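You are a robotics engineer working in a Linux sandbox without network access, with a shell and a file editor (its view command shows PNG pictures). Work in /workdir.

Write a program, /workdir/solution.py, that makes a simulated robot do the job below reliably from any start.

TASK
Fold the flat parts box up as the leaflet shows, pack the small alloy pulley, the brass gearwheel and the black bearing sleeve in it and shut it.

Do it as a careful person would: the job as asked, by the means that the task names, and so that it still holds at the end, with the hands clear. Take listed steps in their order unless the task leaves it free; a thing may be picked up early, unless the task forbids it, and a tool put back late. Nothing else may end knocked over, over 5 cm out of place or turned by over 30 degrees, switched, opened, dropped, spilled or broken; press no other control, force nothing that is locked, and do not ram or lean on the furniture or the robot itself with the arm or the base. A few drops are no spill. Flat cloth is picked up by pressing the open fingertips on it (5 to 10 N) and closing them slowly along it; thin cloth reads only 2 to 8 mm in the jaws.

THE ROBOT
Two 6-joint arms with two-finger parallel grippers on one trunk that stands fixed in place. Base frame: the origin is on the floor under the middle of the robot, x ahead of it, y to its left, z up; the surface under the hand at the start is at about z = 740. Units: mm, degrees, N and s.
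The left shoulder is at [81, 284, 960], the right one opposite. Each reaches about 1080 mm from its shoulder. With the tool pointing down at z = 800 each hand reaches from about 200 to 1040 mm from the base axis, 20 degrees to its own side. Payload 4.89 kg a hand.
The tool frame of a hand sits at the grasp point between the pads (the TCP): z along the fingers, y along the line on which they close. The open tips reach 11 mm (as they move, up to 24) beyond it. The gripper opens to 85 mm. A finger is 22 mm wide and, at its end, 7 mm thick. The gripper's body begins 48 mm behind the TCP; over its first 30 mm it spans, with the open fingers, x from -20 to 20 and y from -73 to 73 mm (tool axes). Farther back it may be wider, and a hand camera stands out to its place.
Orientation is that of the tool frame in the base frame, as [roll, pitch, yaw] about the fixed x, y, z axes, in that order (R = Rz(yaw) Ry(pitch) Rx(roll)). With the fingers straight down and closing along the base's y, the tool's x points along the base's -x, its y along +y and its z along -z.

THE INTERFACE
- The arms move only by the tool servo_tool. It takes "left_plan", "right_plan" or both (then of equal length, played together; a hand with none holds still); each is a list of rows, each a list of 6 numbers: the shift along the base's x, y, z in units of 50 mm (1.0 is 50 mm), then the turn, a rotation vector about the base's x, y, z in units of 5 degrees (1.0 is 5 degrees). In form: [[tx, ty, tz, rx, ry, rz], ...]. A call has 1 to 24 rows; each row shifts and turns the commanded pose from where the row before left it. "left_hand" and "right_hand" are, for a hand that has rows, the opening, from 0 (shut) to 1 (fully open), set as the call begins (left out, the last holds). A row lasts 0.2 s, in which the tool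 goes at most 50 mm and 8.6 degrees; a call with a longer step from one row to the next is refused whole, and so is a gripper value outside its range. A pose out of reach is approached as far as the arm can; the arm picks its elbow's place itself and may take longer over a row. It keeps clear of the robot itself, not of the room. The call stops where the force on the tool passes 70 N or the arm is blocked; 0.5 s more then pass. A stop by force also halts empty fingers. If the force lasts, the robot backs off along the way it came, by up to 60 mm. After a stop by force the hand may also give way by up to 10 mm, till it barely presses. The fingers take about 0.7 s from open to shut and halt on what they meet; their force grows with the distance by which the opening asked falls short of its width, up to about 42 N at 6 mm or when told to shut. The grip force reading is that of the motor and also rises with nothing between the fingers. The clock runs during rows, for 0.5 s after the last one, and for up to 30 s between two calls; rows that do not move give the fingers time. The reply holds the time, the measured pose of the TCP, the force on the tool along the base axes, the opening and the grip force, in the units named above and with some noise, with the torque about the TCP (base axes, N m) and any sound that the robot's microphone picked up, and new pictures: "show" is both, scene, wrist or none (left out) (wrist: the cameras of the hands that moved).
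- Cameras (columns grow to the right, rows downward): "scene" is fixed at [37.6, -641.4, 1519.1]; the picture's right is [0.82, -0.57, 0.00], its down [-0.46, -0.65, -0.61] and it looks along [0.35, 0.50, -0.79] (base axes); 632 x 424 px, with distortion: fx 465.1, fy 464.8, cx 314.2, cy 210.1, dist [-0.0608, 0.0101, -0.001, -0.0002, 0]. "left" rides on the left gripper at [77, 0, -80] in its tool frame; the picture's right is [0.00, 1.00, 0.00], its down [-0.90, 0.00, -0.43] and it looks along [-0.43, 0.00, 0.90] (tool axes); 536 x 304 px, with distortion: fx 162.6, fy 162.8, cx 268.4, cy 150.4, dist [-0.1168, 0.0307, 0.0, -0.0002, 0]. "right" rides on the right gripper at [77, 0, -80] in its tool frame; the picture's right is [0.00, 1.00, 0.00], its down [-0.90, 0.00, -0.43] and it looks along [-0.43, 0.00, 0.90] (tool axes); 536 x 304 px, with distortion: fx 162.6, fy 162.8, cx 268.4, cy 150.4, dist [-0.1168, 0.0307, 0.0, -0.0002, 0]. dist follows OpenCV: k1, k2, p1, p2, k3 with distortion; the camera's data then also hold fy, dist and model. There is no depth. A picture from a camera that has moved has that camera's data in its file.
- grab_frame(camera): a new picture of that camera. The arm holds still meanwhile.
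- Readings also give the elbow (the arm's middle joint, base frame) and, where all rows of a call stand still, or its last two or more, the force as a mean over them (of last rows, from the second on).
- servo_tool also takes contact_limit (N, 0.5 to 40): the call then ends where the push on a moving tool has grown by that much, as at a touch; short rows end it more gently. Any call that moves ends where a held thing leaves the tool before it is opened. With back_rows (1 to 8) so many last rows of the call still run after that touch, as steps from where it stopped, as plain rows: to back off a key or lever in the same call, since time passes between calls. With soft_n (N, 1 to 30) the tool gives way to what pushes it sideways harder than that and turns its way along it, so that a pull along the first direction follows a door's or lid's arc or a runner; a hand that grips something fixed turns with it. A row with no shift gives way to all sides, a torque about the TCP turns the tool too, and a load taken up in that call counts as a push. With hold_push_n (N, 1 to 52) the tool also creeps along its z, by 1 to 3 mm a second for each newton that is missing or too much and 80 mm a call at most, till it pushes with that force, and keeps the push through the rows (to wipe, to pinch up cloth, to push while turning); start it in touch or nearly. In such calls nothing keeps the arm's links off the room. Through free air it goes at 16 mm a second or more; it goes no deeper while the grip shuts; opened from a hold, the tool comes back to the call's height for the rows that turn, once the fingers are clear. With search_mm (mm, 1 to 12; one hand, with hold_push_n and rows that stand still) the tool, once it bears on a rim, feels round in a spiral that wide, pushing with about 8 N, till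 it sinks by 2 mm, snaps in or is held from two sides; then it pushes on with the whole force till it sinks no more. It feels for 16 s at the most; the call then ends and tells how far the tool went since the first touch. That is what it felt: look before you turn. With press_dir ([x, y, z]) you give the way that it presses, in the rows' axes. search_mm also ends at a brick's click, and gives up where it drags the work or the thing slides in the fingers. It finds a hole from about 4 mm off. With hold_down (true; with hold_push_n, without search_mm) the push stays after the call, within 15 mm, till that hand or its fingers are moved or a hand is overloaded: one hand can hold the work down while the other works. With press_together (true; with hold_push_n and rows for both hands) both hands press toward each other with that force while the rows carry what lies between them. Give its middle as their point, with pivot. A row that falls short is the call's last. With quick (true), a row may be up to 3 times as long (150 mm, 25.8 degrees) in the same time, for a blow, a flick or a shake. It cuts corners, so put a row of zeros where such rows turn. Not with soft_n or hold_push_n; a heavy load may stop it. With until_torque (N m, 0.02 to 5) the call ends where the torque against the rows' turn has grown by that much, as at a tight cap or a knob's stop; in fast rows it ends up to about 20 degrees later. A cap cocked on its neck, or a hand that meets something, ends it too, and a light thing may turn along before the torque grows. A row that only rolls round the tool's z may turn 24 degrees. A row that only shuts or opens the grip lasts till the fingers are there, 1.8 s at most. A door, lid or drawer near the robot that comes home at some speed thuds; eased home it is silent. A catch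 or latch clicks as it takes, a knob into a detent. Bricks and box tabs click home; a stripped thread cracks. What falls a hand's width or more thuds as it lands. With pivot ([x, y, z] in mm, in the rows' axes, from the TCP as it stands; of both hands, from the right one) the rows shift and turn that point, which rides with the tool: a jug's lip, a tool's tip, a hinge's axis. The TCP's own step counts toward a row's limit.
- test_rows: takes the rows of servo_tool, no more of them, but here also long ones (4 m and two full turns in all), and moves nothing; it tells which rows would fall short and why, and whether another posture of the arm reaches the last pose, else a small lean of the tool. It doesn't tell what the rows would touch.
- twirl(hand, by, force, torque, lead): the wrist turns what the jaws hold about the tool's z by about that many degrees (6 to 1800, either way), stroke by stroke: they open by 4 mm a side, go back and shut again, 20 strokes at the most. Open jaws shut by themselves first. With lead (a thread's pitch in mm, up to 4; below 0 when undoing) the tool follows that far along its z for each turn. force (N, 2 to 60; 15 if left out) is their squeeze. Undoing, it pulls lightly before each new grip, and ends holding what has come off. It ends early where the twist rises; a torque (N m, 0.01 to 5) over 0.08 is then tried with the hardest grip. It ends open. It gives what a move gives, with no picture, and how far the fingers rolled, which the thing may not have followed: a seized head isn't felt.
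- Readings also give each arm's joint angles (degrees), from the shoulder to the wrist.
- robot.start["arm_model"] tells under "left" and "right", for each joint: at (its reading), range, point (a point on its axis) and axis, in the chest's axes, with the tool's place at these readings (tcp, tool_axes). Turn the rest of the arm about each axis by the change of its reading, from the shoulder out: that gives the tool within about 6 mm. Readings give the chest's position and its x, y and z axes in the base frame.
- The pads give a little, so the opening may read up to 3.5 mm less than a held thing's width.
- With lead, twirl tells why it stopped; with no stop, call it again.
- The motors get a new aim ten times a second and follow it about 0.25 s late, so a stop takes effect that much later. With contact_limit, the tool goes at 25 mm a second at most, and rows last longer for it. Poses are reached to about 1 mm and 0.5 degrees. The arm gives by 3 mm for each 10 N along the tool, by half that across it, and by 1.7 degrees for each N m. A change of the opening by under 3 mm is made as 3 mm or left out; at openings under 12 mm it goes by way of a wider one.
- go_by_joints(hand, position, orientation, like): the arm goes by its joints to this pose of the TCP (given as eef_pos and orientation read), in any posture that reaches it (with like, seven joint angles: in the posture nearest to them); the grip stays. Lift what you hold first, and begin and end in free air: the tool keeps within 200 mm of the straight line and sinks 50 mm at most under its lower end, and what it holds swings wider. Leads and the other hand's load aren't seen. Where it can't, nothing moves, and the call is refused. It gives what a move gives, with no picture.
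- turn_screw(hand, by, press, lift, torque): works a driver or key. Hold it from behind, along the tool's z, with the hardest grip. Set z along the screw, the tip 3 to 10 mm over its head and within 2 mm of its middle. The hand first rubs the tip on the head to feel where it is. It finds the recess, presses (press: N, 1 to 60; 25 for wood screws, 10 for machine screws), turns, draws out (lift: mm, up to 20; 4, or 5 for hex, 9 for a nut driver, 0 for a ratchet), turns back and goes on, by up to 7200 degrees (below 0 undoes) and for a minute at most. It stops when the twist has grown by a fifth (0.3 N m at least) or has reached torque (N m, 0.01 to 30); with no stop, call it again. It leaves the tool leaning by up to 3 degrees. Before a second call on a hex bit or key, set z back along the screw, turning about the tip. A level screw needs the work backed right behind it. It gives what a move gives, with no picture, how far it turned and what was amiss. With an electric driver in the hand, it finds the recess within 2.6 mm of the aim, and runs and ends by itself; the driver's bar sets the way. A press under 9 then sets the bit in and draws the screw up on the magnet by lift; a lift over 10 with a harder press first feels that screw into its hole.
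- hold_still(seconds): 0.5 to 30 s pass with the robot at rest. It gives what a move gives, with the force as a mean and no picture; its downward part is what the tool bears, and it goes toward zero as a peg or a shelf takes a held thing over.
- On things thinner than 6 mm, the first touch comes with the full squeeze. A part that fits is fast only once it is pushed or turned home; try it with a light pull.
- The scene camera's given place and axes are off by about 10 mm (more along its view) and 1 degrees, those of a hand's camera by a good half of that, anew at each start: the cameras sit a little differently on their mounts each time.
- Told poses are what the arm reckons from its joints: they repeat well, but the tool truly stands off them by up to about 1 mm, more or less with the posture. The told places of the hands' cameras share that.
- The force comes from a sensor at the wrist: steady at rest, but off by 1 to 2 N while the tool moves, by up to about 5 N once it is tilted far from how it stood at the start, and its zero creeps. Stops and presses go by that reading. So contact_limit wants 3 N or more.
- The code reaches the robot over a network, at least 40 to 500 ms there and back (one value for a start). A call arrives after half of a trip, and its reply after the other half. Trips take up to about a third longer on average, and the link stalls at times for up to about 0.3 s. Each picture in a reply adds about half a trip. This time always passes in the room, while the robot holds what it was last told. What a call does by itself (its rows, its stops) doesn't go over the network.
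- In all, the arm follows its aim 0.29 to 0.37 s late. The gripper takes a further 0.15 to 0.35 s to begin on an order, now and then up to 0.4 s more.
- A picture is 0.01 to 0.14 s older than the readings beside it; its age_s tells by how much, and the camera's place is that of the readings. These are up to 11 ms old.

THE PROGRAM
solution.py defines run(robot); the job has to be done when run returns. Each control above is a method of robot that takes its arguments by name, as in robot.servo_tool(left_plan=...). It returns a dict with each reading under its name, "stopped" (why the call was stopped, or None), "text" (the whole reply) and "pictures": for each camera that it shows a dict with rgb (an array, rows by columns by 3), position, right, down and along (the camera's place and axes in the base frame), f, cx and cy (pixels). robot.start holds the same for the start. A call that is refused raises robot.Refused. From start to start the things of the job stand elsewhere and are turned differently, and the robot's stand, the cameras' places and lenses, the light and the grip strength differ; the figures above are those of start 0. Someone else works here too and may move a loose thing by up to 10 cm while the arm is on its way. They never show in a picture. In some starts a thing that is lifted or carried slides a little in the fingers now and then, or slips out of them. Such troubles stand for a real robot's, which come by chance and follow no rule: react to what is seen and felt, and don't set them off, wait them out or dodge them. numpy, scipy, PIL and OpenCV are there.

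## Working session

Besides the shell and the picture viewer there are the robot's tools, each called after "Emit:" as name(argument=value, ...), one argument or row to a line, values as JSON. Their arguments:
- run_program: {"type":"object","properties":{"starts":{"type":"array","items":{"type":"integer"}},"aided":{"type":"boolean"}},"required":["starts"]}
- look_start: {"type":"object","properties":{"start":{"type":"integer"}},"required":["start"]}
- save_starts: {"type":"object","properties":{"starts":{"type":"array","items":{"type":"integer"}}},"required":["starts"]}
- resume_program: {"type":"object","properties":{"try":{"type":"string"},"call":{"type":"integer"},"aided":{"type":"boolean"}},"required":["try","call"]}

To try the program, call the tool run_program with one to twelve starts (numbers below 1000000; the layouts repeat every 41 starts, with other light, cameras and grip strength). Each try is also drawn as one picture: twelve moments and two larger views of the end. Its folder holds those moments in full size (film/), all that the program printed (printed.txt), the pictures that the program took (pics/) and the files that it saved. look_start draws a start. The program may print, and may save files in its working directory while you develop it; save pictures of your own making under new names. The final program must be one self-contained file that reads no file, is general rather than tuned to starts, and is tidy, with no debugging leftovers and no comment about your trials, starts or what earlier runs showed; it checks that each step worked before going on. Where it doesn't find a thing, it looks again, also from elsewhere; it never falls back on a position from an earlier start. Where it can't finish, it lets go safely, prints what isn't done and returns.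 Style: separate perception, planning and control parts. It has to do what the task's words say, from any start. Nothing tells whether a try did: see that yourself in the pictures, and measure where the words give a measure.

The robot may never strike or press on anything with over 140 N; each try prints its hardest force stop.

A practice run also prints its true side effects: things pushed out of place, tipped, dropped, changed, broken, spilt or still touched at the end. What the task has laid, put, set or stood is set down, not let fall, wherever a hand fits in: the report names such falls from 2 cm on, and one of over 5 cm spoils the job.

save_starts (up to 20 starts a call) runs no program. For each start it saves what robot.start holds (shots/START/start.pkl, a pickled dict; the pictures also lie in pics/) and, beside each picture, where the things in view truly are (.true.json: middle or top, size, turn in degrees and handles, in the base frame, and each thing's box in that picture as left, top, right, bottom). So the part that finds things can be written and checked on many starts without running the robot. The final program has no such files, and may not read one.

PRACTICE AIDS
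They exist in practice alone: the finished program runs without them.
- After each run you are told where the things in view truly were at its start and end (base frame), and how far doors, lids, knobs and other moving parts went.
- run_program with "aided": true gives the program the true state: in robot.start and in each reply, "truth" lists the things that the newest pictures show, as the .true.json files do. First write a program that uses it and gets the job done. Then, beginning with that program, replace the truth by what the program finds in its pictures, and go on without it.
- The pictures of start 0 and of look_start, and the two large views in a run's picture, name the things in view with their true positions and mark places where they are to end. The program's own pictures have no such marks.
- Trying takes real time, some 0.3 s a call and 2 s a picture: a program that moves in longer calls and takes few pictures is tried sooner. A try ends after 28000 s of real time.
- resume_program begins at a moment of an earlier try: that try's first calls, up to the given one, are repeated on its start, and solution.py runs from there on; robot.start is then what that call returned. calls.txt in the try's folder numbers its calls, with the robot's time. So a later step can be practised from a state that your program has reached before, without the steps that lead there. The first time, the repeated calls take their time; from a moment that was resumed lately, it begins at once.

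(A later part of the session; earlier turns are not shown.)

View /workdir/v/m.png

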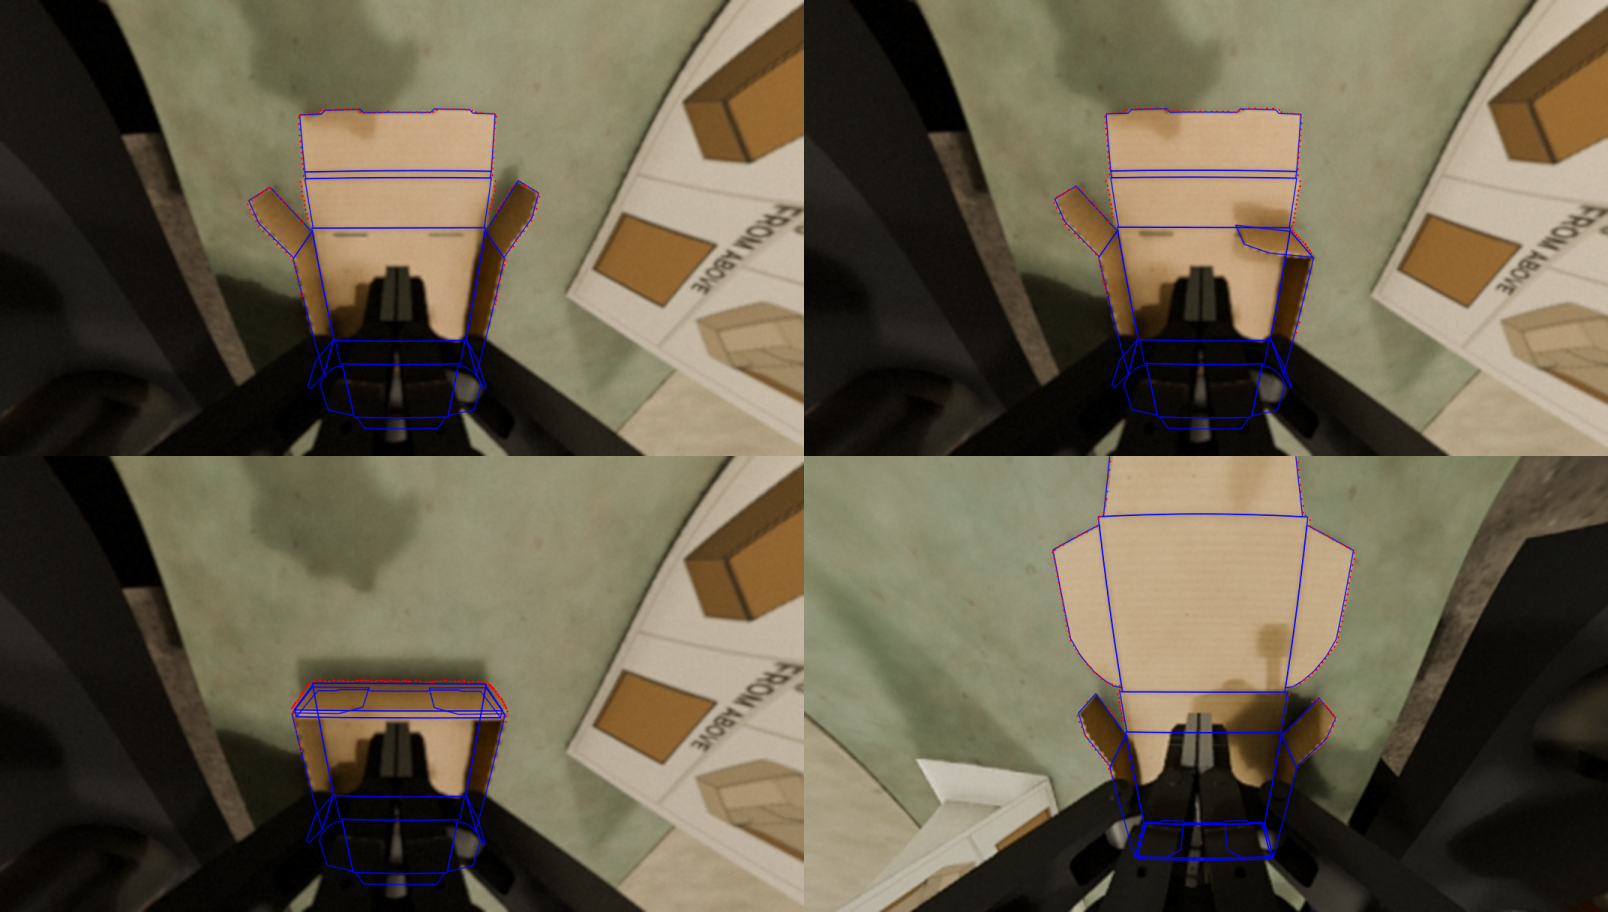

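```bash
cd /workdir; ls; wc -l src/*; cat build.sh; cat exp/m2.py; cat res.py
```

```text
__pycache__
build.sh
chk.py
edit.py
exp
kin.py
last.sh
lib.py
mont.py
off.py
pics
res.py
runs
shots
solution.py
src
start0
summ.py
t1.py
t2.py
t3.py
t4.py
t5.py
tp1.py
tp2.py
tp3.py
v
  162 src/a_model.py
  220 src/b_perception.py
  174 src/c_planning.py
  197 src/d_control.py
   38 src/dev.py
  399 src/e_job.py
 1190 total
#!/bin/bash
# build.sh [extra]: practice build, with an optional experiment in place of the main
cd /workdir; cat src/a_model.py src/b_perception.py src/c_planning.py src/d_control.py src/e_job.py src/dev.py $1 > solution.py; python3 -m py_compile solution.py
def front_ears(c): fold_ears(c,c.left,'front',FRONT_VIEWS)
STEPS=['lay_out_blank','fold_sides','front_ears','fold_front','fold_back_ears','fold_back_wall','fold_lid_flaps','pack_parts','shut_lid']
RESUME=None
def mark(cell,tag):
    cell.wait(0.5)
    print(repr(dict(step=tag,t=cell.reply['time_s'],box={k:float(v) for k,v in cell.box.items()},mounts={k:v.tolist() for k,v in cell.mounts.items()},
      arms=[(a.opening,a.command[0].tolist(),a.command[1].tolist(),a.zero.tolist()) for a in (cell.left,cell.right)])),file=open('marks.txt','a'))
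def run(robot):
    cell=Cell(robot); steps=STEPS
    if RESUME:
        cell.box=Box(RESUME['box']); cell.mounts={k:np.array(v) for k,v in RESUME['mounts'].items()}; steps=STEPS[STEPS.index(RESUME['step'])+1:]
        for a,s in zip((cell.left,cell.right),RESUME.get('arms',[])): a.opening=s[0]; a.command=(np.array(s[1]),np.array(s[2])); a.zero=np.array(s[3])
    try:
        for f in steps:
            if f in globals(): globals()[f](cell); mark(cell,f)
    except Trouble as e: print('TROUBLE',e)
    finally: dump()
import sys,glob,os,re
d=glob.glob('/workdir/runs/%s*'%sys.argv[1])[0]
for l in open(d+'/marks.txt'):
    if l.startswith('=='):
        m=re.match(r'== (\S+) (\S+) (\{.*?\}) (\{.*\})',l); r=dict(step=m[1],t=float(m[2]),box=eval(m[3]),mounts=eval(m[4]))
    else: r=eval(l)
    if r['step']==sys.argv[2]: break
else: sys.exit('no mark')
c=[l.split() for l in open(d+'/calls.txt') if 'hold_still' in l]
print(os.path.basename(d),min(c,key=lambda w:abs(float(w[1])-r['t'])))
open('/workdir/exp/_r.py','w').write(open('/workdir/exp/m2.py').read()+'\nRESUME=%r\n'%r+(open(sys.argv[3]).read() if len(sys.argv)>3 else ''))
os.system('/workdir/build.sh exp/_r.py')
```

```bash
cd /workdir; cat src/a_model.py src/b_perception.py
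```

```text
"""Fold a flat parts box as its leaflet shows, pack three machined parts in it and shut it.

Units are mm, degrees and N. The box frame has its origin on the table under the middle of the
box's floor, Y toward the front wall, X toward the side farther from the robot and Z up.
"""
import re
from collections import namedtuple

import cv2
import numpy as np
from scipy import ndimage
from scipy.optimize import least_squares
from scipy.spatial.transform import Rotation

# ======================================================================================
# Geometry and the model of the box
# ======================================================================================

X, Y, Z = np.eye(3)
TABLE_Z = 740.0
CARD = 2.9
HALF_X, HALF_Y = 91.5, 86.6     # hinges of the floor
WALL = 53.0                     # height of the walls
EAR_Y = 83.0                    # hinges of the ears, and middle of the doubled front wall
INNER_Y, INNER_END = 146.2, 197.4
LID_Y, LID_LENGTH, LID_X = -HALF_Y - WALL, 163.1, 87.0
TUCK_Y = LID_Y - LID_LENGTH
FLAP = 44.8                     # width of the lid's wings and of its tuck
SIDES = {-1: 'near', 1: 'far'}


def vec(*values):
    return np.array(values, float)


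def sin(degrees):
    return np.sin(np.radians(degrees))


def cos(degrees):
    return np.cos(np.radians(degrees))


def unit(v):
    return np.asarray(v, float) / np.linalg.norm(v)


def turn(axis, degrees):
    return Rotation.from_rotvec(unit(axis) * np.radians(degrees)).as_matrix()


def wrap(degrees):
    return (degrees + 180) % 360 - 180


Panel = namedtuple('Panel', 'parent hinge outward outline')


def make_panels():
    """The die-cut blank: each panel with its parent, a point of its hinge and its outline."""
    def both(half):
        return half + [(-x, y) for x, y in reversed(half)]

    panels = {
        'floor': Panel(None, None, None, both([(HALF_X, -HALF_Y), (HALF_X, HALF_Y)])),
        'front wall': Panel('floor', (0, HALF_Y), Y, both([(90, HALF_Y), (90, HALF_Y + WALL)])),
        'wall top': Panel('front wall', (0, HALF_Y + WALL), Y, both([(89, HALF_Y + WALL), (89, INNER_Y)])),
        'inner wall': Panel('wall top', (0, INNER_Y), Y,
                            both([(89, INNER_Y), (86, INNER_END), (66, INNER_END), (63, 200.3),
                                  (32, 200.3), (29, INNER_END)])),
        'back wall': Panel('floor', (0, -HALF_Y), -Y, both([(90, -HALF_Y), (90, LID_Y)])),
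        'lid': Panel('back wall', (0, LID_Y), -Y, both([(LID_X, LID_Y), (LID_X, TUCK_Y)])),
        'tuck': Panel('lid', (0, TUCK_Y), -Y, both([(82.5, TUCK_Y), (71.3, TUCK_Y - FLAP)])),
    }
    edge = HALF_X + WALL + 0.5
    ear = [(93, EAR_Y), (143.7, EAR_Y), (143.3, 124), (132, 143.3), (93, 143.3)]
    wing = [(0, 5), (8, 6.5), (17, 12.8), (28, 24.6), (38, 41), (FLAP, 59), (FLAP, 139.5), (0, 157)]
    for sx, side in SIDES.items():
        panels[side + ' side'] = Panel('floor', (sx * HALF_X, 0), sx * X, [
            (sx * x, y) for x, y in ((HALF_X, -EAR_Y), (edge, -EAR_Y), (edge, EAR_Y), (HALF_X, EAR_Y))])
        for sy, end in ((1, 'front'), (-1, 'back')):
            panels[f'{side} {end} ear'] = Panel(side + ' side', (0, sy * EAR_Y), sy * Y,
                                                [(sx * x, sy * y) for x, y in ear])
        panels[side + ' wing'] = Panel('lid', (sx * LID_X, 0), sx * X,
                                       [(sx * (LID_X + x), LID_Y - s) for x, s in wing])
    return panels


PANELS = make_panels()
BACK_HINGE = vec(0, -HALF_Y, CARD / 2)


class Box(dict):
    """Where the box stands (x, y, yaw), how far it is rocked back, and the angle of each fold."""

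    def __missing__(self, name):
        return 0.0

    def but(self, changes):
        return Box({**self, **changes})

    @property
    def origin(self):
        return vec(self['x'], self['y'], TABLE_Z)

    @property
    def axes(self):
        return turn(Z, self['yaw'])

    def to_base(self, points):
        return np.asarray(points, float) @ self.axes.T + self.origin

    def from_base(self, points):
        return (np.asarray(points, float) - self.origin) @ self.axes

    def placements(self):
        """For each panel the rotation and shift that take it from the flat blank to the base frame."""
        rock = turn(X, self['rock'])
        placed = {'floor': (self.axes @ rock, self.to_base(BACK_HINGE - rock @ BACK_HINGE))}
        for name, panel in PANELS.items():
            if panel.parent:
                rotation, shift = placed[panel.parent]
                fold = turn(np.cross(panel.outward, Z), self[name])
                hinge = vec(*panel.hinge, CARD / 2)
                placed[name] = (rotation @ fold, shift + rotation @ (hinge - fold @ hinge))
        return placed


def sample_outlines(spacing=5.0):
    """Points along the panels' outlines: panel names, points, and the outline's direction there."""
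    names, points, tangents = [], [], []
    for name, panel in PANELS.items():
        corners = np.array(panel.outline, float)
        for a, b in zip(corners, np.roll(corners, -1, axis=0)):
            count = max(1, round(np.linalg.norm(b - a) / spacing))
            for share in (np.arange(count) + 0.5) / count:
                names.append(name)
                points.append(vec(*(a + (b - a) * share), 0))
                tangents.append(vec(*unit(b - a), 0))
    return np.array(names), np.array(points), np.array(tangents)


def dense_outline(panel, spacing=12.0):
    corners = np.array(panel.outline, float)
    ring = np.concatenate([np.linspace(a, b, int(np.linalg.norm(b - a) / spacing) + 1, endpoint=False)
                           for a, b in zip(corners, np.roll(corners, -1, axis=0))])
    return np.column_stack([ring, np.zeros(len(ring))])


EDGE_PANEL, EDGE_POINT, EDGE_TANGENT = sample_outlines()
OUTLINES = {name: dense_outline(panel) for name, panel in PANELS.items()}


def place_points(box, panel_names, flat_points):
    """Base-frame places of points given on the flat blank."""
    result = np.empty_like(flat_points)
    for name, (rotation, shift) in box.placements().items():
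        chosen = panel_names == name
        result[chosen] = flat_points[chosen] @ rotation.T + shift
    return result


# ======================================================================================
# Perception
# ======================================================================================

CARD_STEP = 0.035       # least fall in greenness from the table to the card


class Picture:
    """One camera picture. `mount` corrects the camera's told place (mm) and axes (degrees)."""

    def __init__(self, camera, data, mount=None):
        self.camera = camera
        self.mount = np.zeros(6) if mount is None else mount
        self.position = np.array(data['position'], float)
        self.axes = np.array([data['right'], data['down'], data['along']], float)
        self.focal = vec(data['f'], data.get('fy', data['f']))
        self.centre = vec(data['cx'], data['cy'])
        self.distortion = np.array(data.get('dist', np.zeros(5)), float)
        self.logs = np.log(cv2.GaussianBlur(np.asarray(data['rgb'], np.float32), (0, 0), 0.8) + 6)
        self.green = self.logs @ np.float32([-0.7, 1, -0.3])
        self.light = self.logs.mean(axis=2)
        self.lit = ndimage.minimum_filter(self.light, 3) > np.percentile(self.light, 75) - 1.45
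        self.table_green = self.typical_table_green()

    def project(self, points, mount=None):
        mount = self.mount if mount is None else mount
        local = (np.asarray(points, float) - self.position) @ self.axes.T - mount[:3]
        local = local @ Rotation.from_rotvec(np.radians(mount[3:])).as_matrix()
        depth = np.maximum(local[..., 2], 1.0)
        x, y = np.clip(local[..., 0] / depth, -3, 3), np.clip(local[..., 1] / depth, -3, 3)
        k1, k2, p1, p2, k3 = self.distortion
        r2 = x * x + y * y
        gain = 1 + r2 * (k1 + r2 * (k2 + r2 * k3))
        bent = np.stack([x * gain + 2 * p1 * x * y + p2 * (r2 + 2 * x * x),
                         y * gain + 2 * p2 * x * y + p1 * (r2 + 2 * y * y)], axis=-1)
        return bent * self.focal + self.centre

    @staticmethod
    def sample(image, pixels):
        """Values of an image at pixel positions (a grid of them); NaN outside the picture."""
        pixels = np.float32(pixels)
        return cv2.remap(np.float32(image), pixels[..., 0], pixels[..., 1], cv2.INTER_LINEAR,
                         borderMode=cv2.BORDER_CONSTANT, borderValue=(np.nan,) * 4)

    def typical_table_green(self):
        """Greenness of the lit table: the greener of the two big classes in front of the robot."""
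        pixels = self.project(table_grid((250, 800), (-750, 550), 8))
        values = self.sample(np.where(self.lit, self.green, np.nan), pixels)
        values = values[np.isfinite(values)]
        if len(values) < 50:
            values = self.green[self.lit]
        level = np.percentile(values, 80)
        for _ in range(4):
            level = np.median(values[values > level - CARD_STEP])
        return float(level)

    def card_votes(self):
        """+1 where the picture shows card, -1 where it shows the table, 0 where it is too dark."""
        return np.clip((self.table_green - 0.045 - self.green) / 0.03, -1, 1) * self.lit

    def silhouette(self, box, panels=PANELS, scale=2):
        mask = np.zeros((self.green.shape[0] * scale, self.green.shape[1] * scale), np.uint8)
        placed = box.placements()
        for name in panels:
            rotation, shift = placed[name]
            for height in (0, CARD / 2, CARD):
                pixels = self.project((OUTLINES[name] + height * Z) @ rotation.T + shift)
                cv2.fillPoly(mask, [np.int32(((pixels + 0.5) * scale - 0.5) * 8)], 1, shift=3)
        return cv2.resize(np.float32(mask), self.green.shape[::-1], interpolation=cv2.INTER_AREA)


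def table_grid(x_range, y_range, cell, height=0.0):
    """Base-frame points of a level grid, indexed [x, y]."""
    xs, ys = np.meshgrid(np.arange(*x_range, cell), np.arange(*y_range, cell), indexing='ij')
    return np.stack([xs, ys, np.full(xs.shape, TABLE_Z + height)], axis=-1)


MAP_X, MAP_Y, MAP_CELL = (60, 1000), (-900, 760), 4


def find_blank(pictures):
    """Rough pose of the flat blank anywhere on the table, or None."""
    grid = table_grid(MAP_X, MAP_Y, MAP_CELL)
    views = np.array([p.sample(p.card_votes(), p.project(grid)) for p in pictures])
    votes = np.float32(np.nansum(views, axis=0) / np.maximum(1, np.nansum(np.abs(views), axis=0)))
    half, middle = 82, vec(0, -74, 0)
    best_score, best = 0.4, None
    for yaw in range(-180, 180, 4):
        shape = np.zeros((2 * half + 1,) * 2, np.uint8)
        for outline in OUTLINES.values():
            cells = (outline - middle) @ turn(Z, yaw).T / MAP_CELL + half
            cv2.fillPoly(shape, [np.int32(np.round(cells[:, [1, 0]]))], 1)
        inside = np.float32(shape - cv2.erode(shape, np.ones((13, 13), np.uint8)))
        outside = np.float32(cv2.dilate(shape, np.ones((13, 13), np.uint8)) - shape)
        kernel = (inside / inside.sum() + shape / shape.sum() - 2 * outside / outside.sum()) / 4
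        scores = cv2.filter2D(votes, -1, np.float32(kernel), borderType=cv2.BORDER_CONSTANT)
        cell = np.unravel_index(np.argmax(scores), scores.shape)
        if scores[cell] > best_score:
            x, y, _ = grid[cell] - turn(Z, yaw) @ middle
            best_score, best = scores[cell], Box(x=x, y=y, yaw=yaw)
    return best


Edges = namedtuple('Edges', 'panels points normals pixels expected')


def match_edges(picture, box, reach):
    """Look within `reach` pixels of the model's silhouette for steps from card to table."""
    mask = picture.silhouette(box)
    under, over, ahead = (picture.project(place_points(box, EDGE_PANEL, EDGE_POINT + offset))
                          for offset in (0, CARD * Z, EDGE_TANGENT))
    normals = (ahead - under)[:, ::-1] * vec(1, -1)
    normals /= np.linalg.norm(normals, axis=1, keepdims=True) + 1e-9

    def profile(image, start, offsets):
        return picture.sample(image, start[:, None] + normals[:, None] * np.asarray(offsets)[:, None])

    either = profile(mask, (under + over) / 2, (-4, 4))
    normals[either[:, 1] > either[:, 0]] *= -1
    top_outermost = np.sum((over - under) * normals, axis=1) > 0
    start = np.where(top_outermost[:, None], over, under)
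    cover = profile(mask, start, (-4, -2, 1.3, 2.5, 4))
    expected = (cover[:, :2] > 0.9).all(axis=1) & (cover[:, 2:] < 0.3).all(axis=1)
    expected &= (profile(picture.lit, start, (-4, -2, 0, 2, 4)) > 0.5).all(axis=1)

    offsets = np.arange(-reach - 3, reach + 3.1, 0.5)
    green = profile(np.where(picture.lit, picture.green, np.nan), start, offsets)
    means = np.lib.stride_tricks.sliding_window_view(green, 5, axis=1).mean(axis=2)
    inner, outer = means[:, :-6], means[:, 6:]
    step = np.where((inner < picture.table_green - 0.035) & (outer > picture.table_green - 0.045),
                    np.minimum(outer - inner, 1), 0)
    step = np.nan_to_num(step)
    peak = np.clip(np.argmax(step, axis=1), 1, step.shape[1] - 2)
    rows = np.arange(len(peak))
    before, at, after = (step[rows, peak + k] for k in (-1, 0, 1))
    fine = np.clip((before - after) / np.minimum(before - 2 * at + after, -1e-9) / 2, -0.5, 0.5)
    found = expected & (at > CARD_STEP)
    pixels = start + normals * (offsets[peak + 5] + fine * 0.5)[:, None]
    points = EDGE_POINT + np.outer(top_outermost, CARD * Z)
    return Edges(EDGE_PANEL[found], points[found], normals[found], pixels[found], int(expected.sum()))


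Fit = namedtuple('Fit', 'box mounts agreement count')
POSE = ('x', 'y', 'yaw')


def fit_box(pictures, guess, free=POSE, calibrate=False, reaches=(10, 6, 3, 2)):
    """Fit the named values of the box, and if asked the cameras' mounts, to the card's silhouette.

    The agreement is the lowest share, over the pictures, of expected edge points that were found.
    """
    cameras = sorted({p.camera for p in pictures}) if calibrate else []
    start = np.concatenate([[guess[name] for name in free], np.zeros(6 * len(cameras))])
    spread = np.concatenate([np.full(len(free), 15.0), np.tile([4, 4, 6, 0.5, 0.5, 0.5], len(cameras))])

    def unpack(values):
        mounts = {c: values[len(free) + 6 * i:][:6] for i, c in enumerate(cameras)}
        return guess.but(dict(zip(free, values))), mounts

    def misses(values, matches):
        box, mounts = unpack(values)
        return [np.sum((p.project(place_points(box, e.panels, e.points), mounts.get(p.camera)) - e.pixels)
                       * e.normals, axis=1) for p, e in zip(pictures, matches)]

    values = start
    for reach in reaches:
        box, mounts = unpack(values)
        for picture in pictures:
            picture.mount = mounts.get(picture.camera, picture.mount)
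        matches = [match_edges(p, box, reach) for p in pictures]
        values = least_squares(lambda v: np.concatenate(misses(v, matches) + [(v - start) / spread]),
                               values, loss='cauchy', f_scale=reach / 4, max_nfev=12).x
    box, mounts = unpack(values)
    for picture in pictures:
        picture.mount = mounts.get(picture.camera, picture.mount)
    hits = [int(np.sum(np.abs(m) < 1.2)) for m in misses(values, matches)]
    shares = [h / e.expected for h, e in zip(hits, matches) if e.expected >= 25]
    return Fit(box, mounts, min(shares, default=0.0), sum(hits))


def scan_fold(pictures, box, names, angles):
    """The angle of a fold (`names` share it) whose silhouette covers the most card and least table."""
    scores = [sum(float(np.sum(p.silhouette(box.but(dict.fromkeys(names, a))) * p.card_votes()))
                  for p in pictures) for a in angles]
    good = np.asarray(angles)[np.array(scores) > max(scores) - 4]
    return float(good[np.argmin(np.abs(good - box[names[0]]))])


class TableMap:
    """How far each place is from anything that stands on the table, and from the table's edge."""

    def __init__(self, pictures, blank):
        grid = table_grid(MAP_X, MAP_Y, MAP_CELL)
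        views = np.ma.masked_invalid([p.sample(np.where(p.lit, p.green - p.table_green, np.nan), p.project(grid))
                                      for p in pictures])
        green = ndimage.median_filter(np.ma.median(views, axis=0).filled(-1), 3)
        labels, _ = ndimage.label(ndimage.binary_opening(green > -0.028, iterations=2))
        sizes = np.bincount(labels.ravel())
        self.bare = (labels > 0) & (sizes[labels] > 0.15 * sizes[1:].max(initial=1))
        top = np.zeros(green.shape, np.uint8)
        if self.bare.any():
            cv2.fillConvexPoly(top, cv2.convexHull(cv2.findNonZero(np.uint8(self.bare))), 1)
        covered = np.zeros_like(top)
        for outline in OUTLINES.values():
            cv2.fillPoly(covered, [np.int32(np.round(self.cells(blank.to_base(outline))[:, ::-1]))], 1)
        covered = ndimage.binary_dilation(covered, iterations=2)
        inland = ndimage.binary_erosion(top, iterations=4)
        self.things = ndimage.binary_opening(inland & ~self.bare & ~covered, iterations=2)
        self.to_things = MAP_CELL * (ndimage.distance_transform_edt(~self.things)
                                     - ndimage.distance_transform_edt(self.things))
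        self.to_edge = MAP_CELL * (ndimage.distance_transform_edt(top) - ndimage.distance_transform_edt(1 - top))

    @staticmethod
    def cells(points):
        return (points[..., :2] - vec(MAP_X[0], MAP_Y[0])) / MAP_CELL

    def read(self, field, points):
        return ndimage.map_coordinates(field, np.moveaxis(self.cells(points), -1, 0), order=1, mode='nearest')
```

```bash
cd /workdir; cat src/c_planning.py
```

```text
# ======================================================================================
# Planning: where the box goes, and fingertip paths as lists of (point, tool axes) in its frame
# ======================================================================================

BLANK_POINTS = np.concatenate(list(OUTLINES.values()))
HAND_ROOM = np.concatenate([BLANK_POINTS, [(165, y, 0) for y in (-20, 30, 80, 130)], [(0, 210, 0), (0, -360, 0)]])
BEST_REACH = vec(445, -260, 5)      # pose of the floor at which both arms reach all folds best


def tool(camera, lean=0.0, toward=Y):
    """Tool axes: fingers down, the hand's body leaning `toward`, its camera on the side `camera`."""
    z = -Z * cos(lean) - unit(toward) * sin(lean)
    x = unit(camera - z * np.dot(camera, z))
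    return np.column_stack([x, np.cross(z, x), z])


def moved(points, poses):
    """Box-frame points in the base frame, for each of the poses (x, y, yaw)."""
    x, y, yaw = np.asarray(poses, float).T[..., None]
    return np.stack([x + points[:, 0] * cos(yaw) - points[:, 1] * sin(yaw),
                     y + points[:, 0] * sin(yaw) + points[:, 1] * cos(yaw)], axis=-1)


def workplace_cost(table, poses):
    poses = np.asarray(poses, float)
    room = table.read(table.to_things, moved(HAND_ROOM, poses)).min(axis=1)
    support = table.read(table.to_edge, moved(BLANK_POINTS, poses)).min(axis=1)
    return (np.sum(((poses - BEST_REACH) / vec(25, 30, 6)) ** 2, axis=1)
            + (np.maximum(0, 35 - room) / 4) ** 2 + (np.maximum(0, 40 - support) / 4) ** 2)


def plan_workplace(table):
    """The pose in good reach at which the blank lies wholly on the table, with room for the hands."""
    poses = np.array([(x, y, yaw) for x in range(400, 561, 5) for y in range(-340, -179, 10)
                      for yaw in range(-10, 21, 3)], float)
    return poses[np.argmin(workplace_cost(table, poses))]


def plan_slide(table, box, goal):
    """Poses through which the blank is slid to the goal, as clear of other things as may be."""
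    start = vec(*(box[name] for name in POSE))
    goal = vec(*goal[:2], start[2] + np.clip(wrap(goal[2] - start[2]), -45, 45))
    best_cost, best = np.inf, None
    for dx in (0, -20, -50, 20):
        for dy in (0, -20, -50, -100):
            for along in (0, 0.5, 1):
                for turned in (0, 0.5, 1):
                    via = start + (goal - start) * vec(along, along, turned) + vec(dx, dy, 0)
                    poses = np.concatenate([np.linspace(start, via, 11)[1:], np.linspace(via, goal, 11)[1:]])
                    room = table.read(table.to_things, moved(BLANK_POINTS, poses)).min(axis=1)
                    length = np.linalg.norm(via[:2] - start[:2]) + np.linalg.norm(goal[:2] - via[:2])
                    cost = np.sum((np.maximum(0, 20 - room) / 5) ** 2) + length / 30 + abs(turned - along) / 10
                    if cost < best_cost:
                        best_cost, best = cost, poses
    return [Box(zip(POSE, pose)) for pose in best]


def plan_slide_grips(table, route):
    """Where the left and the right fingertip press the blank: far apart, and borne by the table."""
    poses = [[box[name] for name in POSE] for box in route]
    for point in (vec(0, -325, 0), vec(108, -245, 0), vec(50, -180, 0)):
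        track = moved(point[None], poses)
        if track[..., 0].min() > 320 and table.read(table.to_edge, track).min() > 45:
            break
    lean = np.clip((420 - track[..., 0].min()) / 5, 0, 20)
    return (vec(0, 172, 0), tool(-X)), (point, tool(-X, lean, X))


# A flap that is raised from the table: a point of its hinge, its outward direction, its length,
# the side for the hand's camera, and how far it is folded over so that it rests as wanted.
Flap = namedtuple('Flap', 'name hinge outward length camera fold_to')
SIDE_FLAPS = [Flap(SIDES[sx] + ' side', vec(sx * HALF_X, 25, 0), sx * X, 53.2, Y, 163) for sx in (-1, 1)]
INNER_FLAP = Flap('inner wall', vec(0, 142.5, 0), Y, 54.7, -X, 62)
WING_FLAPS = [Flap(SIDES[sx] + ' wing', vec(sx * LID_X, -265, 0), sx * X, 44.4, -Y, 168) for sx in (-1, 1)]
TUCK_FLAP = Flap('tuck', vec(0, TUCK_Y, 0), -Y, 44.0, -X, 120)


def flap_point(flap, out, up):
    return flap.hinge + flap.outward * out + up * Z


def lift_axes(flap):
    """Nearly upright, so that only the finger outside the flap's edge reaches the table."""
    return tool(flap.camera, 3, flap.outward)


def plan_edge_lift(flap, radius, floor, top):
    """The pad, pressed against the flap's edge, carries it up on an arc about the hinge."""
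    return [(flap_point(flap, radius * cos(a), floor + (radius + 2) * sin(a)), lift_axes(flap))
            for a in np.linspace(0, top, 14)[1:]]


def plan_fold_over(flap, offset, angles):
    """Shut fingertips push on a raised flap's outer face, the hand leaning away from the other one."""
    away = flap.camera if flap.camera[1] else -Y
    axes = tool(flap.camera, 10, away)
    aside = away * (15 if flap in SIDE_FLAPS else 4 if flap in WING_FLAPS else 0)
    path = []
    for a in angles:
        if a <= 90:
            out, up = flap.length * cos(a), max(5, CARD / 2 + flap.length * sin(a) - 12)
        else:
            out, up = (flap.length - 11.5) * cos(a), 3.4 + (flap.length - 11.5) * sin(a) - CARD / 2 * cos(a)
        path.append((flap_point(flap, out + offset + CARD / 2 * sin(a) + 4.5, up) + aside, axes))
    return path


def plan_front_ear(sx, angles):
    """Shut fingertips swing a front ear of a standing side in."""
    path = []
    for a in angles:
        along, behind = vec(-sx * sin(a), cos(a), 0), vec(sx * cos(a), sin(a), 0)
        thickness = CARD / 2 + 11 * abs(behind[1]) + 5 * abs(behind[0])
        path.append((vec(sx * HALF_X, EAR_Y, 13) + 42 * along + thickness * behind, tool(Y, 15, behind)))
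    return path


def plan_back_ear(sx, angles):
    """The same for a back ear; at the near one the hand leans away from the robot's body."""
    axes = tool(-Y, 10, -Y) if sx > 0 else tool(-Y, 21, vec(2, -1, 0))
    path = []
    for a in angles:
        along, behind = vec(-sx * sin(a), -cos(a), 0), vec(sx * cos(a), -sin(a), 0)
        thickness = CARD / 2 + 11 * abs(behind[1]) + 7 * abs(behind[0])
        path.append((vec(sx * HALF_X, -EAR_Y, 20) + 42 * along + thickness * behind, axes))
    return path


def in_midplane(points, axes):
    return [(vec(0, y, z), axes) for y, z in points]


# Shut fingertips raise the front wall by the inner wall and bend that down over the ears.
RAISE_FRONT = in_midplane([(214, 40), (208, 5), (195, 8), (180, 24), (165, 44), (141, 62), (122, 74), (95, 81),
                           (84, 81), (75, 79)], tool(-X))
BEND_INNER = in_midplane([(69, 69), (65, 58), (64, 48), (66, 40), (68, 37)], tool(-X))
LEAVE_INNER = in_midplane([(58, 50), (66, 78), (90, 115)], tool(-X))
# The jaws then straddle the sprung-back wall and close as it comes upright: (lean, height, opening).
CLOSE_ON_WALL = [(38, 35, 43), (25, 33, 35), (12, 30, 27), (0, 27, 18), (0, 25, 12)]
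WALL_GRIP = vec(0, EAR_Y + 0.3, 25)
PALM_LEAN = 56                      # with this lean the gripper's palm bears on the top of the wall


def plan_stand_wall():
    """The outer pad pushes the sprung-back front wall upright."""
    arc = [(HALF_Y + 36 * cos(a) + CARD / 2 * sin(a), CARD / 2 + 36 * sin(a) - CARD / 2 * cos(a))
           for a in (45, 55, 65, 75, 82, 87)]
    return in_midplane([(175, 100), (150, 45), (130, 27)] + arc, tool(-X, 45, Y))


def rocked(point, axes, angle):
    """A fingertip pose carried along as the box is rocked back about the floor's back hinge."""
    rock = turn(X, angle)
    return BACK_HINGE + rock @ (point - BACK_HINGE), rock @ axes


def on_lid(back_wall, lid, along, off):
    """The point `along` the lid and `off` its outer face, for the angles of the back wall and the lid."""
    slope = back_wall + lid
    hinge = BACK_HINGE + WALL * vec(0, -cos(back_wall), sin(back_wall))
    return hinge + along * vec(0, -cos(slope), sin(slope)) + off * vec(0, -sin(slope), -cos(slope))


def plan_lid_push(back_wall, lid):
    return on_lid(back_wall, lid, 120, 4 if lid == 0 else 3), tool(-X, 75 - 0.4 * lid, -Y)


def plan_tuck_push(lid, tuck, along):
    """Shut fingertips on the tuck's outer face, with the back wall upright."""
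    slope = lid + tuck
    point = on_lid(90, lid, LID_LENGTH, 0) + along * vec(0, sin(slope), cos(slope))
    return point + 3 * vec(0, -cos(slope), sin(slope)), tool(-X, 65, Y)
```

```bash
cd /workdir; cat src/d_control.py src/dev.py
```

```text
# ======================================================================================
# Control
# ======================================================================================

BASE = Box(x=0.0, y=0.0, yaw=0.0)       # the base frame, raised to the table
ROWS_PER_CALL = 24


class Trouble(Exception):
    """A step could not be done."""


def finger_reach(opening):
    """How far the fingertips stand out beyond the TCP."""
    return np.interp(opening, [0, 20, 42.8, 60, 72, 85.2], [24, 23.8, 22.2, 19, 15.8, 11])


def between(start, end, count):
    """`count` TCP poses from `start` (left out) to `end`."""
    (p, axes), (q, end_axes) = start, end
    swing = Rotation.from_matrix(end_axes @ axes.T).as_rotvec()
    return [(p + (q - p) * k / count, Rotation.from_rotvec(swing * k / count).as_matrix() @ axes)
            for k in range(1, count + 1)]


def interpolate(start, end, step, turn_step):
    """TCP poses from `start` (left out) to `end`, at most a step apart."""
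    swing = np.degrees(Rotation.from_matrix(end[1] @ start[1].T).magnitude())
    return between(start, end, max(1, int(np.ceil(max(np.linalg.norm(end[0] - start[0]) / step, swing / turn_step)))))


class Arm:
    """One arm. Paths place its working point: the middle of the fingertips, or one pad's tip."""

    def __init__(self, cell, name):
        self.cell, self.name = cell, name
        self.opening = min(85.0, self.gap())
        self.finger = np.zeros(3)
        self.command = self.measured()
        self.zero = np.zeros(3)

    def measured(self):
        reply = self.cell.reply
        return (np.array(reply[self.name + '_eef_pos'], float),
                Rotation.from_euler('xyz', reply[self.name + '_orientation'], degrees=True).as_matrix())

    def gap(self):
        return self.cell.reply[self.name + '_opening']

    def raw_force(self):
        reply = self.cell.reply
        return np.array(reply.get(self.name + '_mean force', reply[self.name + '_ft_force']), float)

    def force(self):
        """Force on the tool in the box frame."""
        return (self.raw_force() - self.zero) @ self.cell.box.axes

    def settle(self):
        """At rest in free air: take out the offsets of the pose and of the force sensor."""
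        self.command = self.measured()
        self.zero = self.raw_force()

    def shape(self, opening, finger=(0, 0, 0)):
        """Set the opening for the next move, and the side on which the working finger lies."""
        self.opening, self.finger = opening, np.asarray(finger, float)
        return self

    def tip_offset(self, axes, opening, frame):
        side = np.sign(axes[:, 1] @ frame.axes @ self.finger)
        return axes[:, 2] * finger_reach(opening) + axes[:, 1] * side * opening / 2

    def tip(self):
        position, axes = self.measured()
        return self.cell.box.from_base(position + self.tip_offset(axes, self.gap(), self.cell.box))

    def poses(self, path, still=0, step=45, turn_step=8, frame=None):
        frame = frame or self.cell.box
        poses = [self.command]
        for point, axes in path:
            axes = frame.axes @ axes
            end = (frame.to_base(point) - self.tip_offset(axes, self.opening, frame), axes)
            poses += interpolate(poses[-1], end, step, turn_step)
        return poses[1:] + [poses[-1]] * still

    def move(self, *path, still=0, step=45, turn_step=8, frame=None, **options):
        return self.cell.play({self: self.poses(path, still, step, turn_step, frame)}, **options)

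    def shift(self, by, still=0, step=45, **options):
        position, axes = self.command
        poses = interpolate(self.command, (position + self.cell.box.axes @ by, axes), step, 8)
        return self.cell.play({self: poses + poses[-1:] * still}, **options)

    def rise(self, height):
        """Poses that take the hand straight up and let it come to rest."""
        poses = interpolate(self.command, (self.command[0] + height * Z, self.command[1]), 30, 8)
        return poses + poses[-1:] * 2

    def grip(self, opening):
        """Move only the fingers."""
        self.opening = opening
        return self.cell.play({self: [self.command] * 5})

    def rows(self, poses):
        rows, (position, axes) = [], self.command
        for next_position, next_axes in poses:
            swing = np.degrees(Rotation.from_matrix(next_axes @ axes.T).as_rotvec())
            rows.append([float(v) for v in (*(next_position - position) / 50, *swing / 5)])
            position, axes = next_position, next_axes
        return rows

    def touch_down(self, depth=25):
        """Go down till the fingers touch; tells whether they did."""
        self.settle()
        return bool(self.shift(-depth * Z, step=3, contact_limit=3.5))

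    def hold_down(self, point, axes, force=46):
        self.shape(0).move((point + 130 * Z, axes), (point + 18 * Z, axes), still=3)
        self.bear_down(force)

    def bear_down(self, force):
        """Pin the card just below to the table, without pushing it sideways."""
        if not self.touch_down():
            raise Trouble('the hand did not meet the card that it was to hold down')
        self.shift(-force / 6 * Z, still=3)
        for _ in range(12):
            excess = self.force() - force * Z
            if np.linalg.norm(excess[:2]) < 2 and abs(excess[2]) < 3:
                return
            self.shift(np.clip(excess / vec(5, 5, 2.8), -5, 5), still=3)
        if self.force()[2] < force * 0.7:
            raise Trouble('the hand could not press the card down')


class Cell:
    """The robot with its cameras, and the box as last seen."""

    def __init__(self, robot):
        self.robot, self.reply = robot, robot.start
        self.box = BASE
        self.mounts = {}
        self.sounds = []
        self.left, self.right = Arm(self, 'left'), Arm(self, 'right')

    def take(self, reply):
        self.reply = reply
        self.sounds += re.findall(r'heard: (.*)', reply['text'])

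    def wait(self, seconds):
        self.take(self.robot.hold_still(seconds=seconds))

    def look(self, camera):
        data = self.robot.grab_frame(camera=camera)['pictures'][camera]
        return Picture(camera, data, self.mounts.get(camera))

    def play(self, paths, carrying=False, **options):
        """Play TCP poses on one arm or both; returns why that ended early (a touch, a lost part)."""
        count = max(len(poses) for poses in paths.values())
        paths = {arm: poses + poses[-1:] * (count - len(poses)) for arm, poses in paths.items()}
        done = restarts = 0
        while done < count:
            call = dict(options)
            for arm, poses in paths.items():
                call[arm.name + '_plan'] = arm.rows(poses[done:done + ROWS_PER_CALL])
                call[arm.name + '_hand'] = float(min(1, arm.opening / 85))
            self.take(self.robot.servo_tool(**call))
            stop = self.reply['stopped']
            if not stop:
                done = min(count, done + ROWS_PER_CALL)
                for arm, poses in paths.items():
                    arm.command = poses[done - 1]
                if 'out of reach' in self.reply['text']:
                    self.check_reach(paths)
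                continue
            aims = {arm: arm.command for arm in (self.left, self.right)}
            for arm in aims:
                arm.command = arm.measured()
            if 'as was asked' in stop or (carrying and 'left the tool' in stop):
                return stop
            if 'left the tool' not in stop or restarts > 8:
                raise Trouble(stop)
            # Card that gives between the fingers ends a call too, and both arms then drop their aims.
            row = re.search(r'row (\d+)', stop)
            done = min(count - 1, done + (int(row.group(1)) - 1 if row else 0))
            rest = {arm: paths[arm][done:] if arm in paths else [aims[arm]] for arm in aims}
            rest = {arm: interpolate(arm.command, poses[0], 45, 8) + poses[1:] for arm, poses in rest.items()}
            count = max(len(poses) for poses in rest.values())
            paths = {arm: poses + poses[-1:] * (count - len(poses)) for arm, poses in rest.items()}
            done, restarts = 0, restarts + 1
        return None

    def check_reach(self, arms):
        for arm in arms:
            if np.linalg.norm(arm.measured()[0] - arm.command[0]) > 25:
                arm.command = arm.measured()
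                raise Trouble(f'the {arm.name} arm cannot reach that far')


# ---- practice only
np.set_printoptions(precision=1, suppress=True, linewidth=220)
DEV = {'n': 0, 'poses': []}
def truth_line(T):
    b = T.get('flat parts box', {})
    ab = lambda n: ''.join(w[0] for w in n.split()[3:]) if len(n.split()) > 4 else n.split()[-1]
    return ' '.join('%s=%.0f' % (ab(n), t['now']) for n, t in sorted(T.items()) if 'now' in t and abs(t['now']) > 0.9) + (' @%.0f,%.0f,%.0f' % (*b['centre'][:2], wrap(b['yaw'] - 180)) if b else '')
def trace(tag, *things):
    cell = DEV['cell']; out = []
    for t in things:
        if isinstance(t, Arm): out.append('%s tip %s F %s op %.1f' % (t.name[0], t.tip(), t.force(), t.gap()))
        elif isinstance(t, Fit): out.append(' '.join('%s=%.1f' % (''.join(w[0] for w in k.split()) if ' ' in k else k, v) for k, v in t.box.items() if v) + ' agree %.2f n %d ' % (t.agreement, t.count) + ' '.join(str(m) for m in t.mounts.values()))
        elif isinstance(t, TableMap):
            DEV['n'] += 1; cv2.imwrite('map%d.png' % DEV['n'], np.dstack([t.to_edge > 0, t.bare, t.things]).astype(np.uint8)[::-1, ::-1] * 200)
        else: out.append(str(np.round(t, 1)) if isinstance(t, (float, np.floating)) else str(t))
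    print('%.0f' % cell.reply['time_s'], tag, *out)
    if DEV.get('truth'): print('      TRUE', truth_line(DEV.pop('truth')))
class Spy:
    def __init__(s, robot): s.r = robot; s.start = robot.start; s.Refused = robot.Refused
    def __getattr__(s, name):
        def call(**kw):
            r = getattr(s.r, name)(**kw)
            if r.get('truth') and name == 'grab_frame': DEV['truth'] = {**DEV.get('truth', {}), **{t['name']: t for t in r['truth']}}
            extra = [l for l in r['text'].split('\n') if not l.startswith(('time_s', 'left_', 'right_', 'chest', 'left joints', 'right joints', 'pictures', 'truth')) and 'as was asked' not in l]
            if extra and name != 'grab_frame': print('   TEXT', str(extra)[:230])
            return r
        return call
_Cell = Cell
class Cell(_Cell):
    def __init__(s, robot):
        _Cell.__init__(s, Spy(robot)); DEV['cell'] = s
    def play(s, paths, **kw):
        n = max(len(p) for p in paths.values())
        for i in range(0, n):
            DEV['poses'].append((s.reply['time_s'], [s.box[k] for k in POSE], [((paths[a][min(i, len(paths[a]) - 1)] if a in paths else a.command), a.opening) for a in (s.left, s.right)]))
        return _Cell.play(s, paths, **kw)
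def dump():
    import pickle; pickle.dump(DEV['poses'], open('poses.pkl', 'wb'))
```

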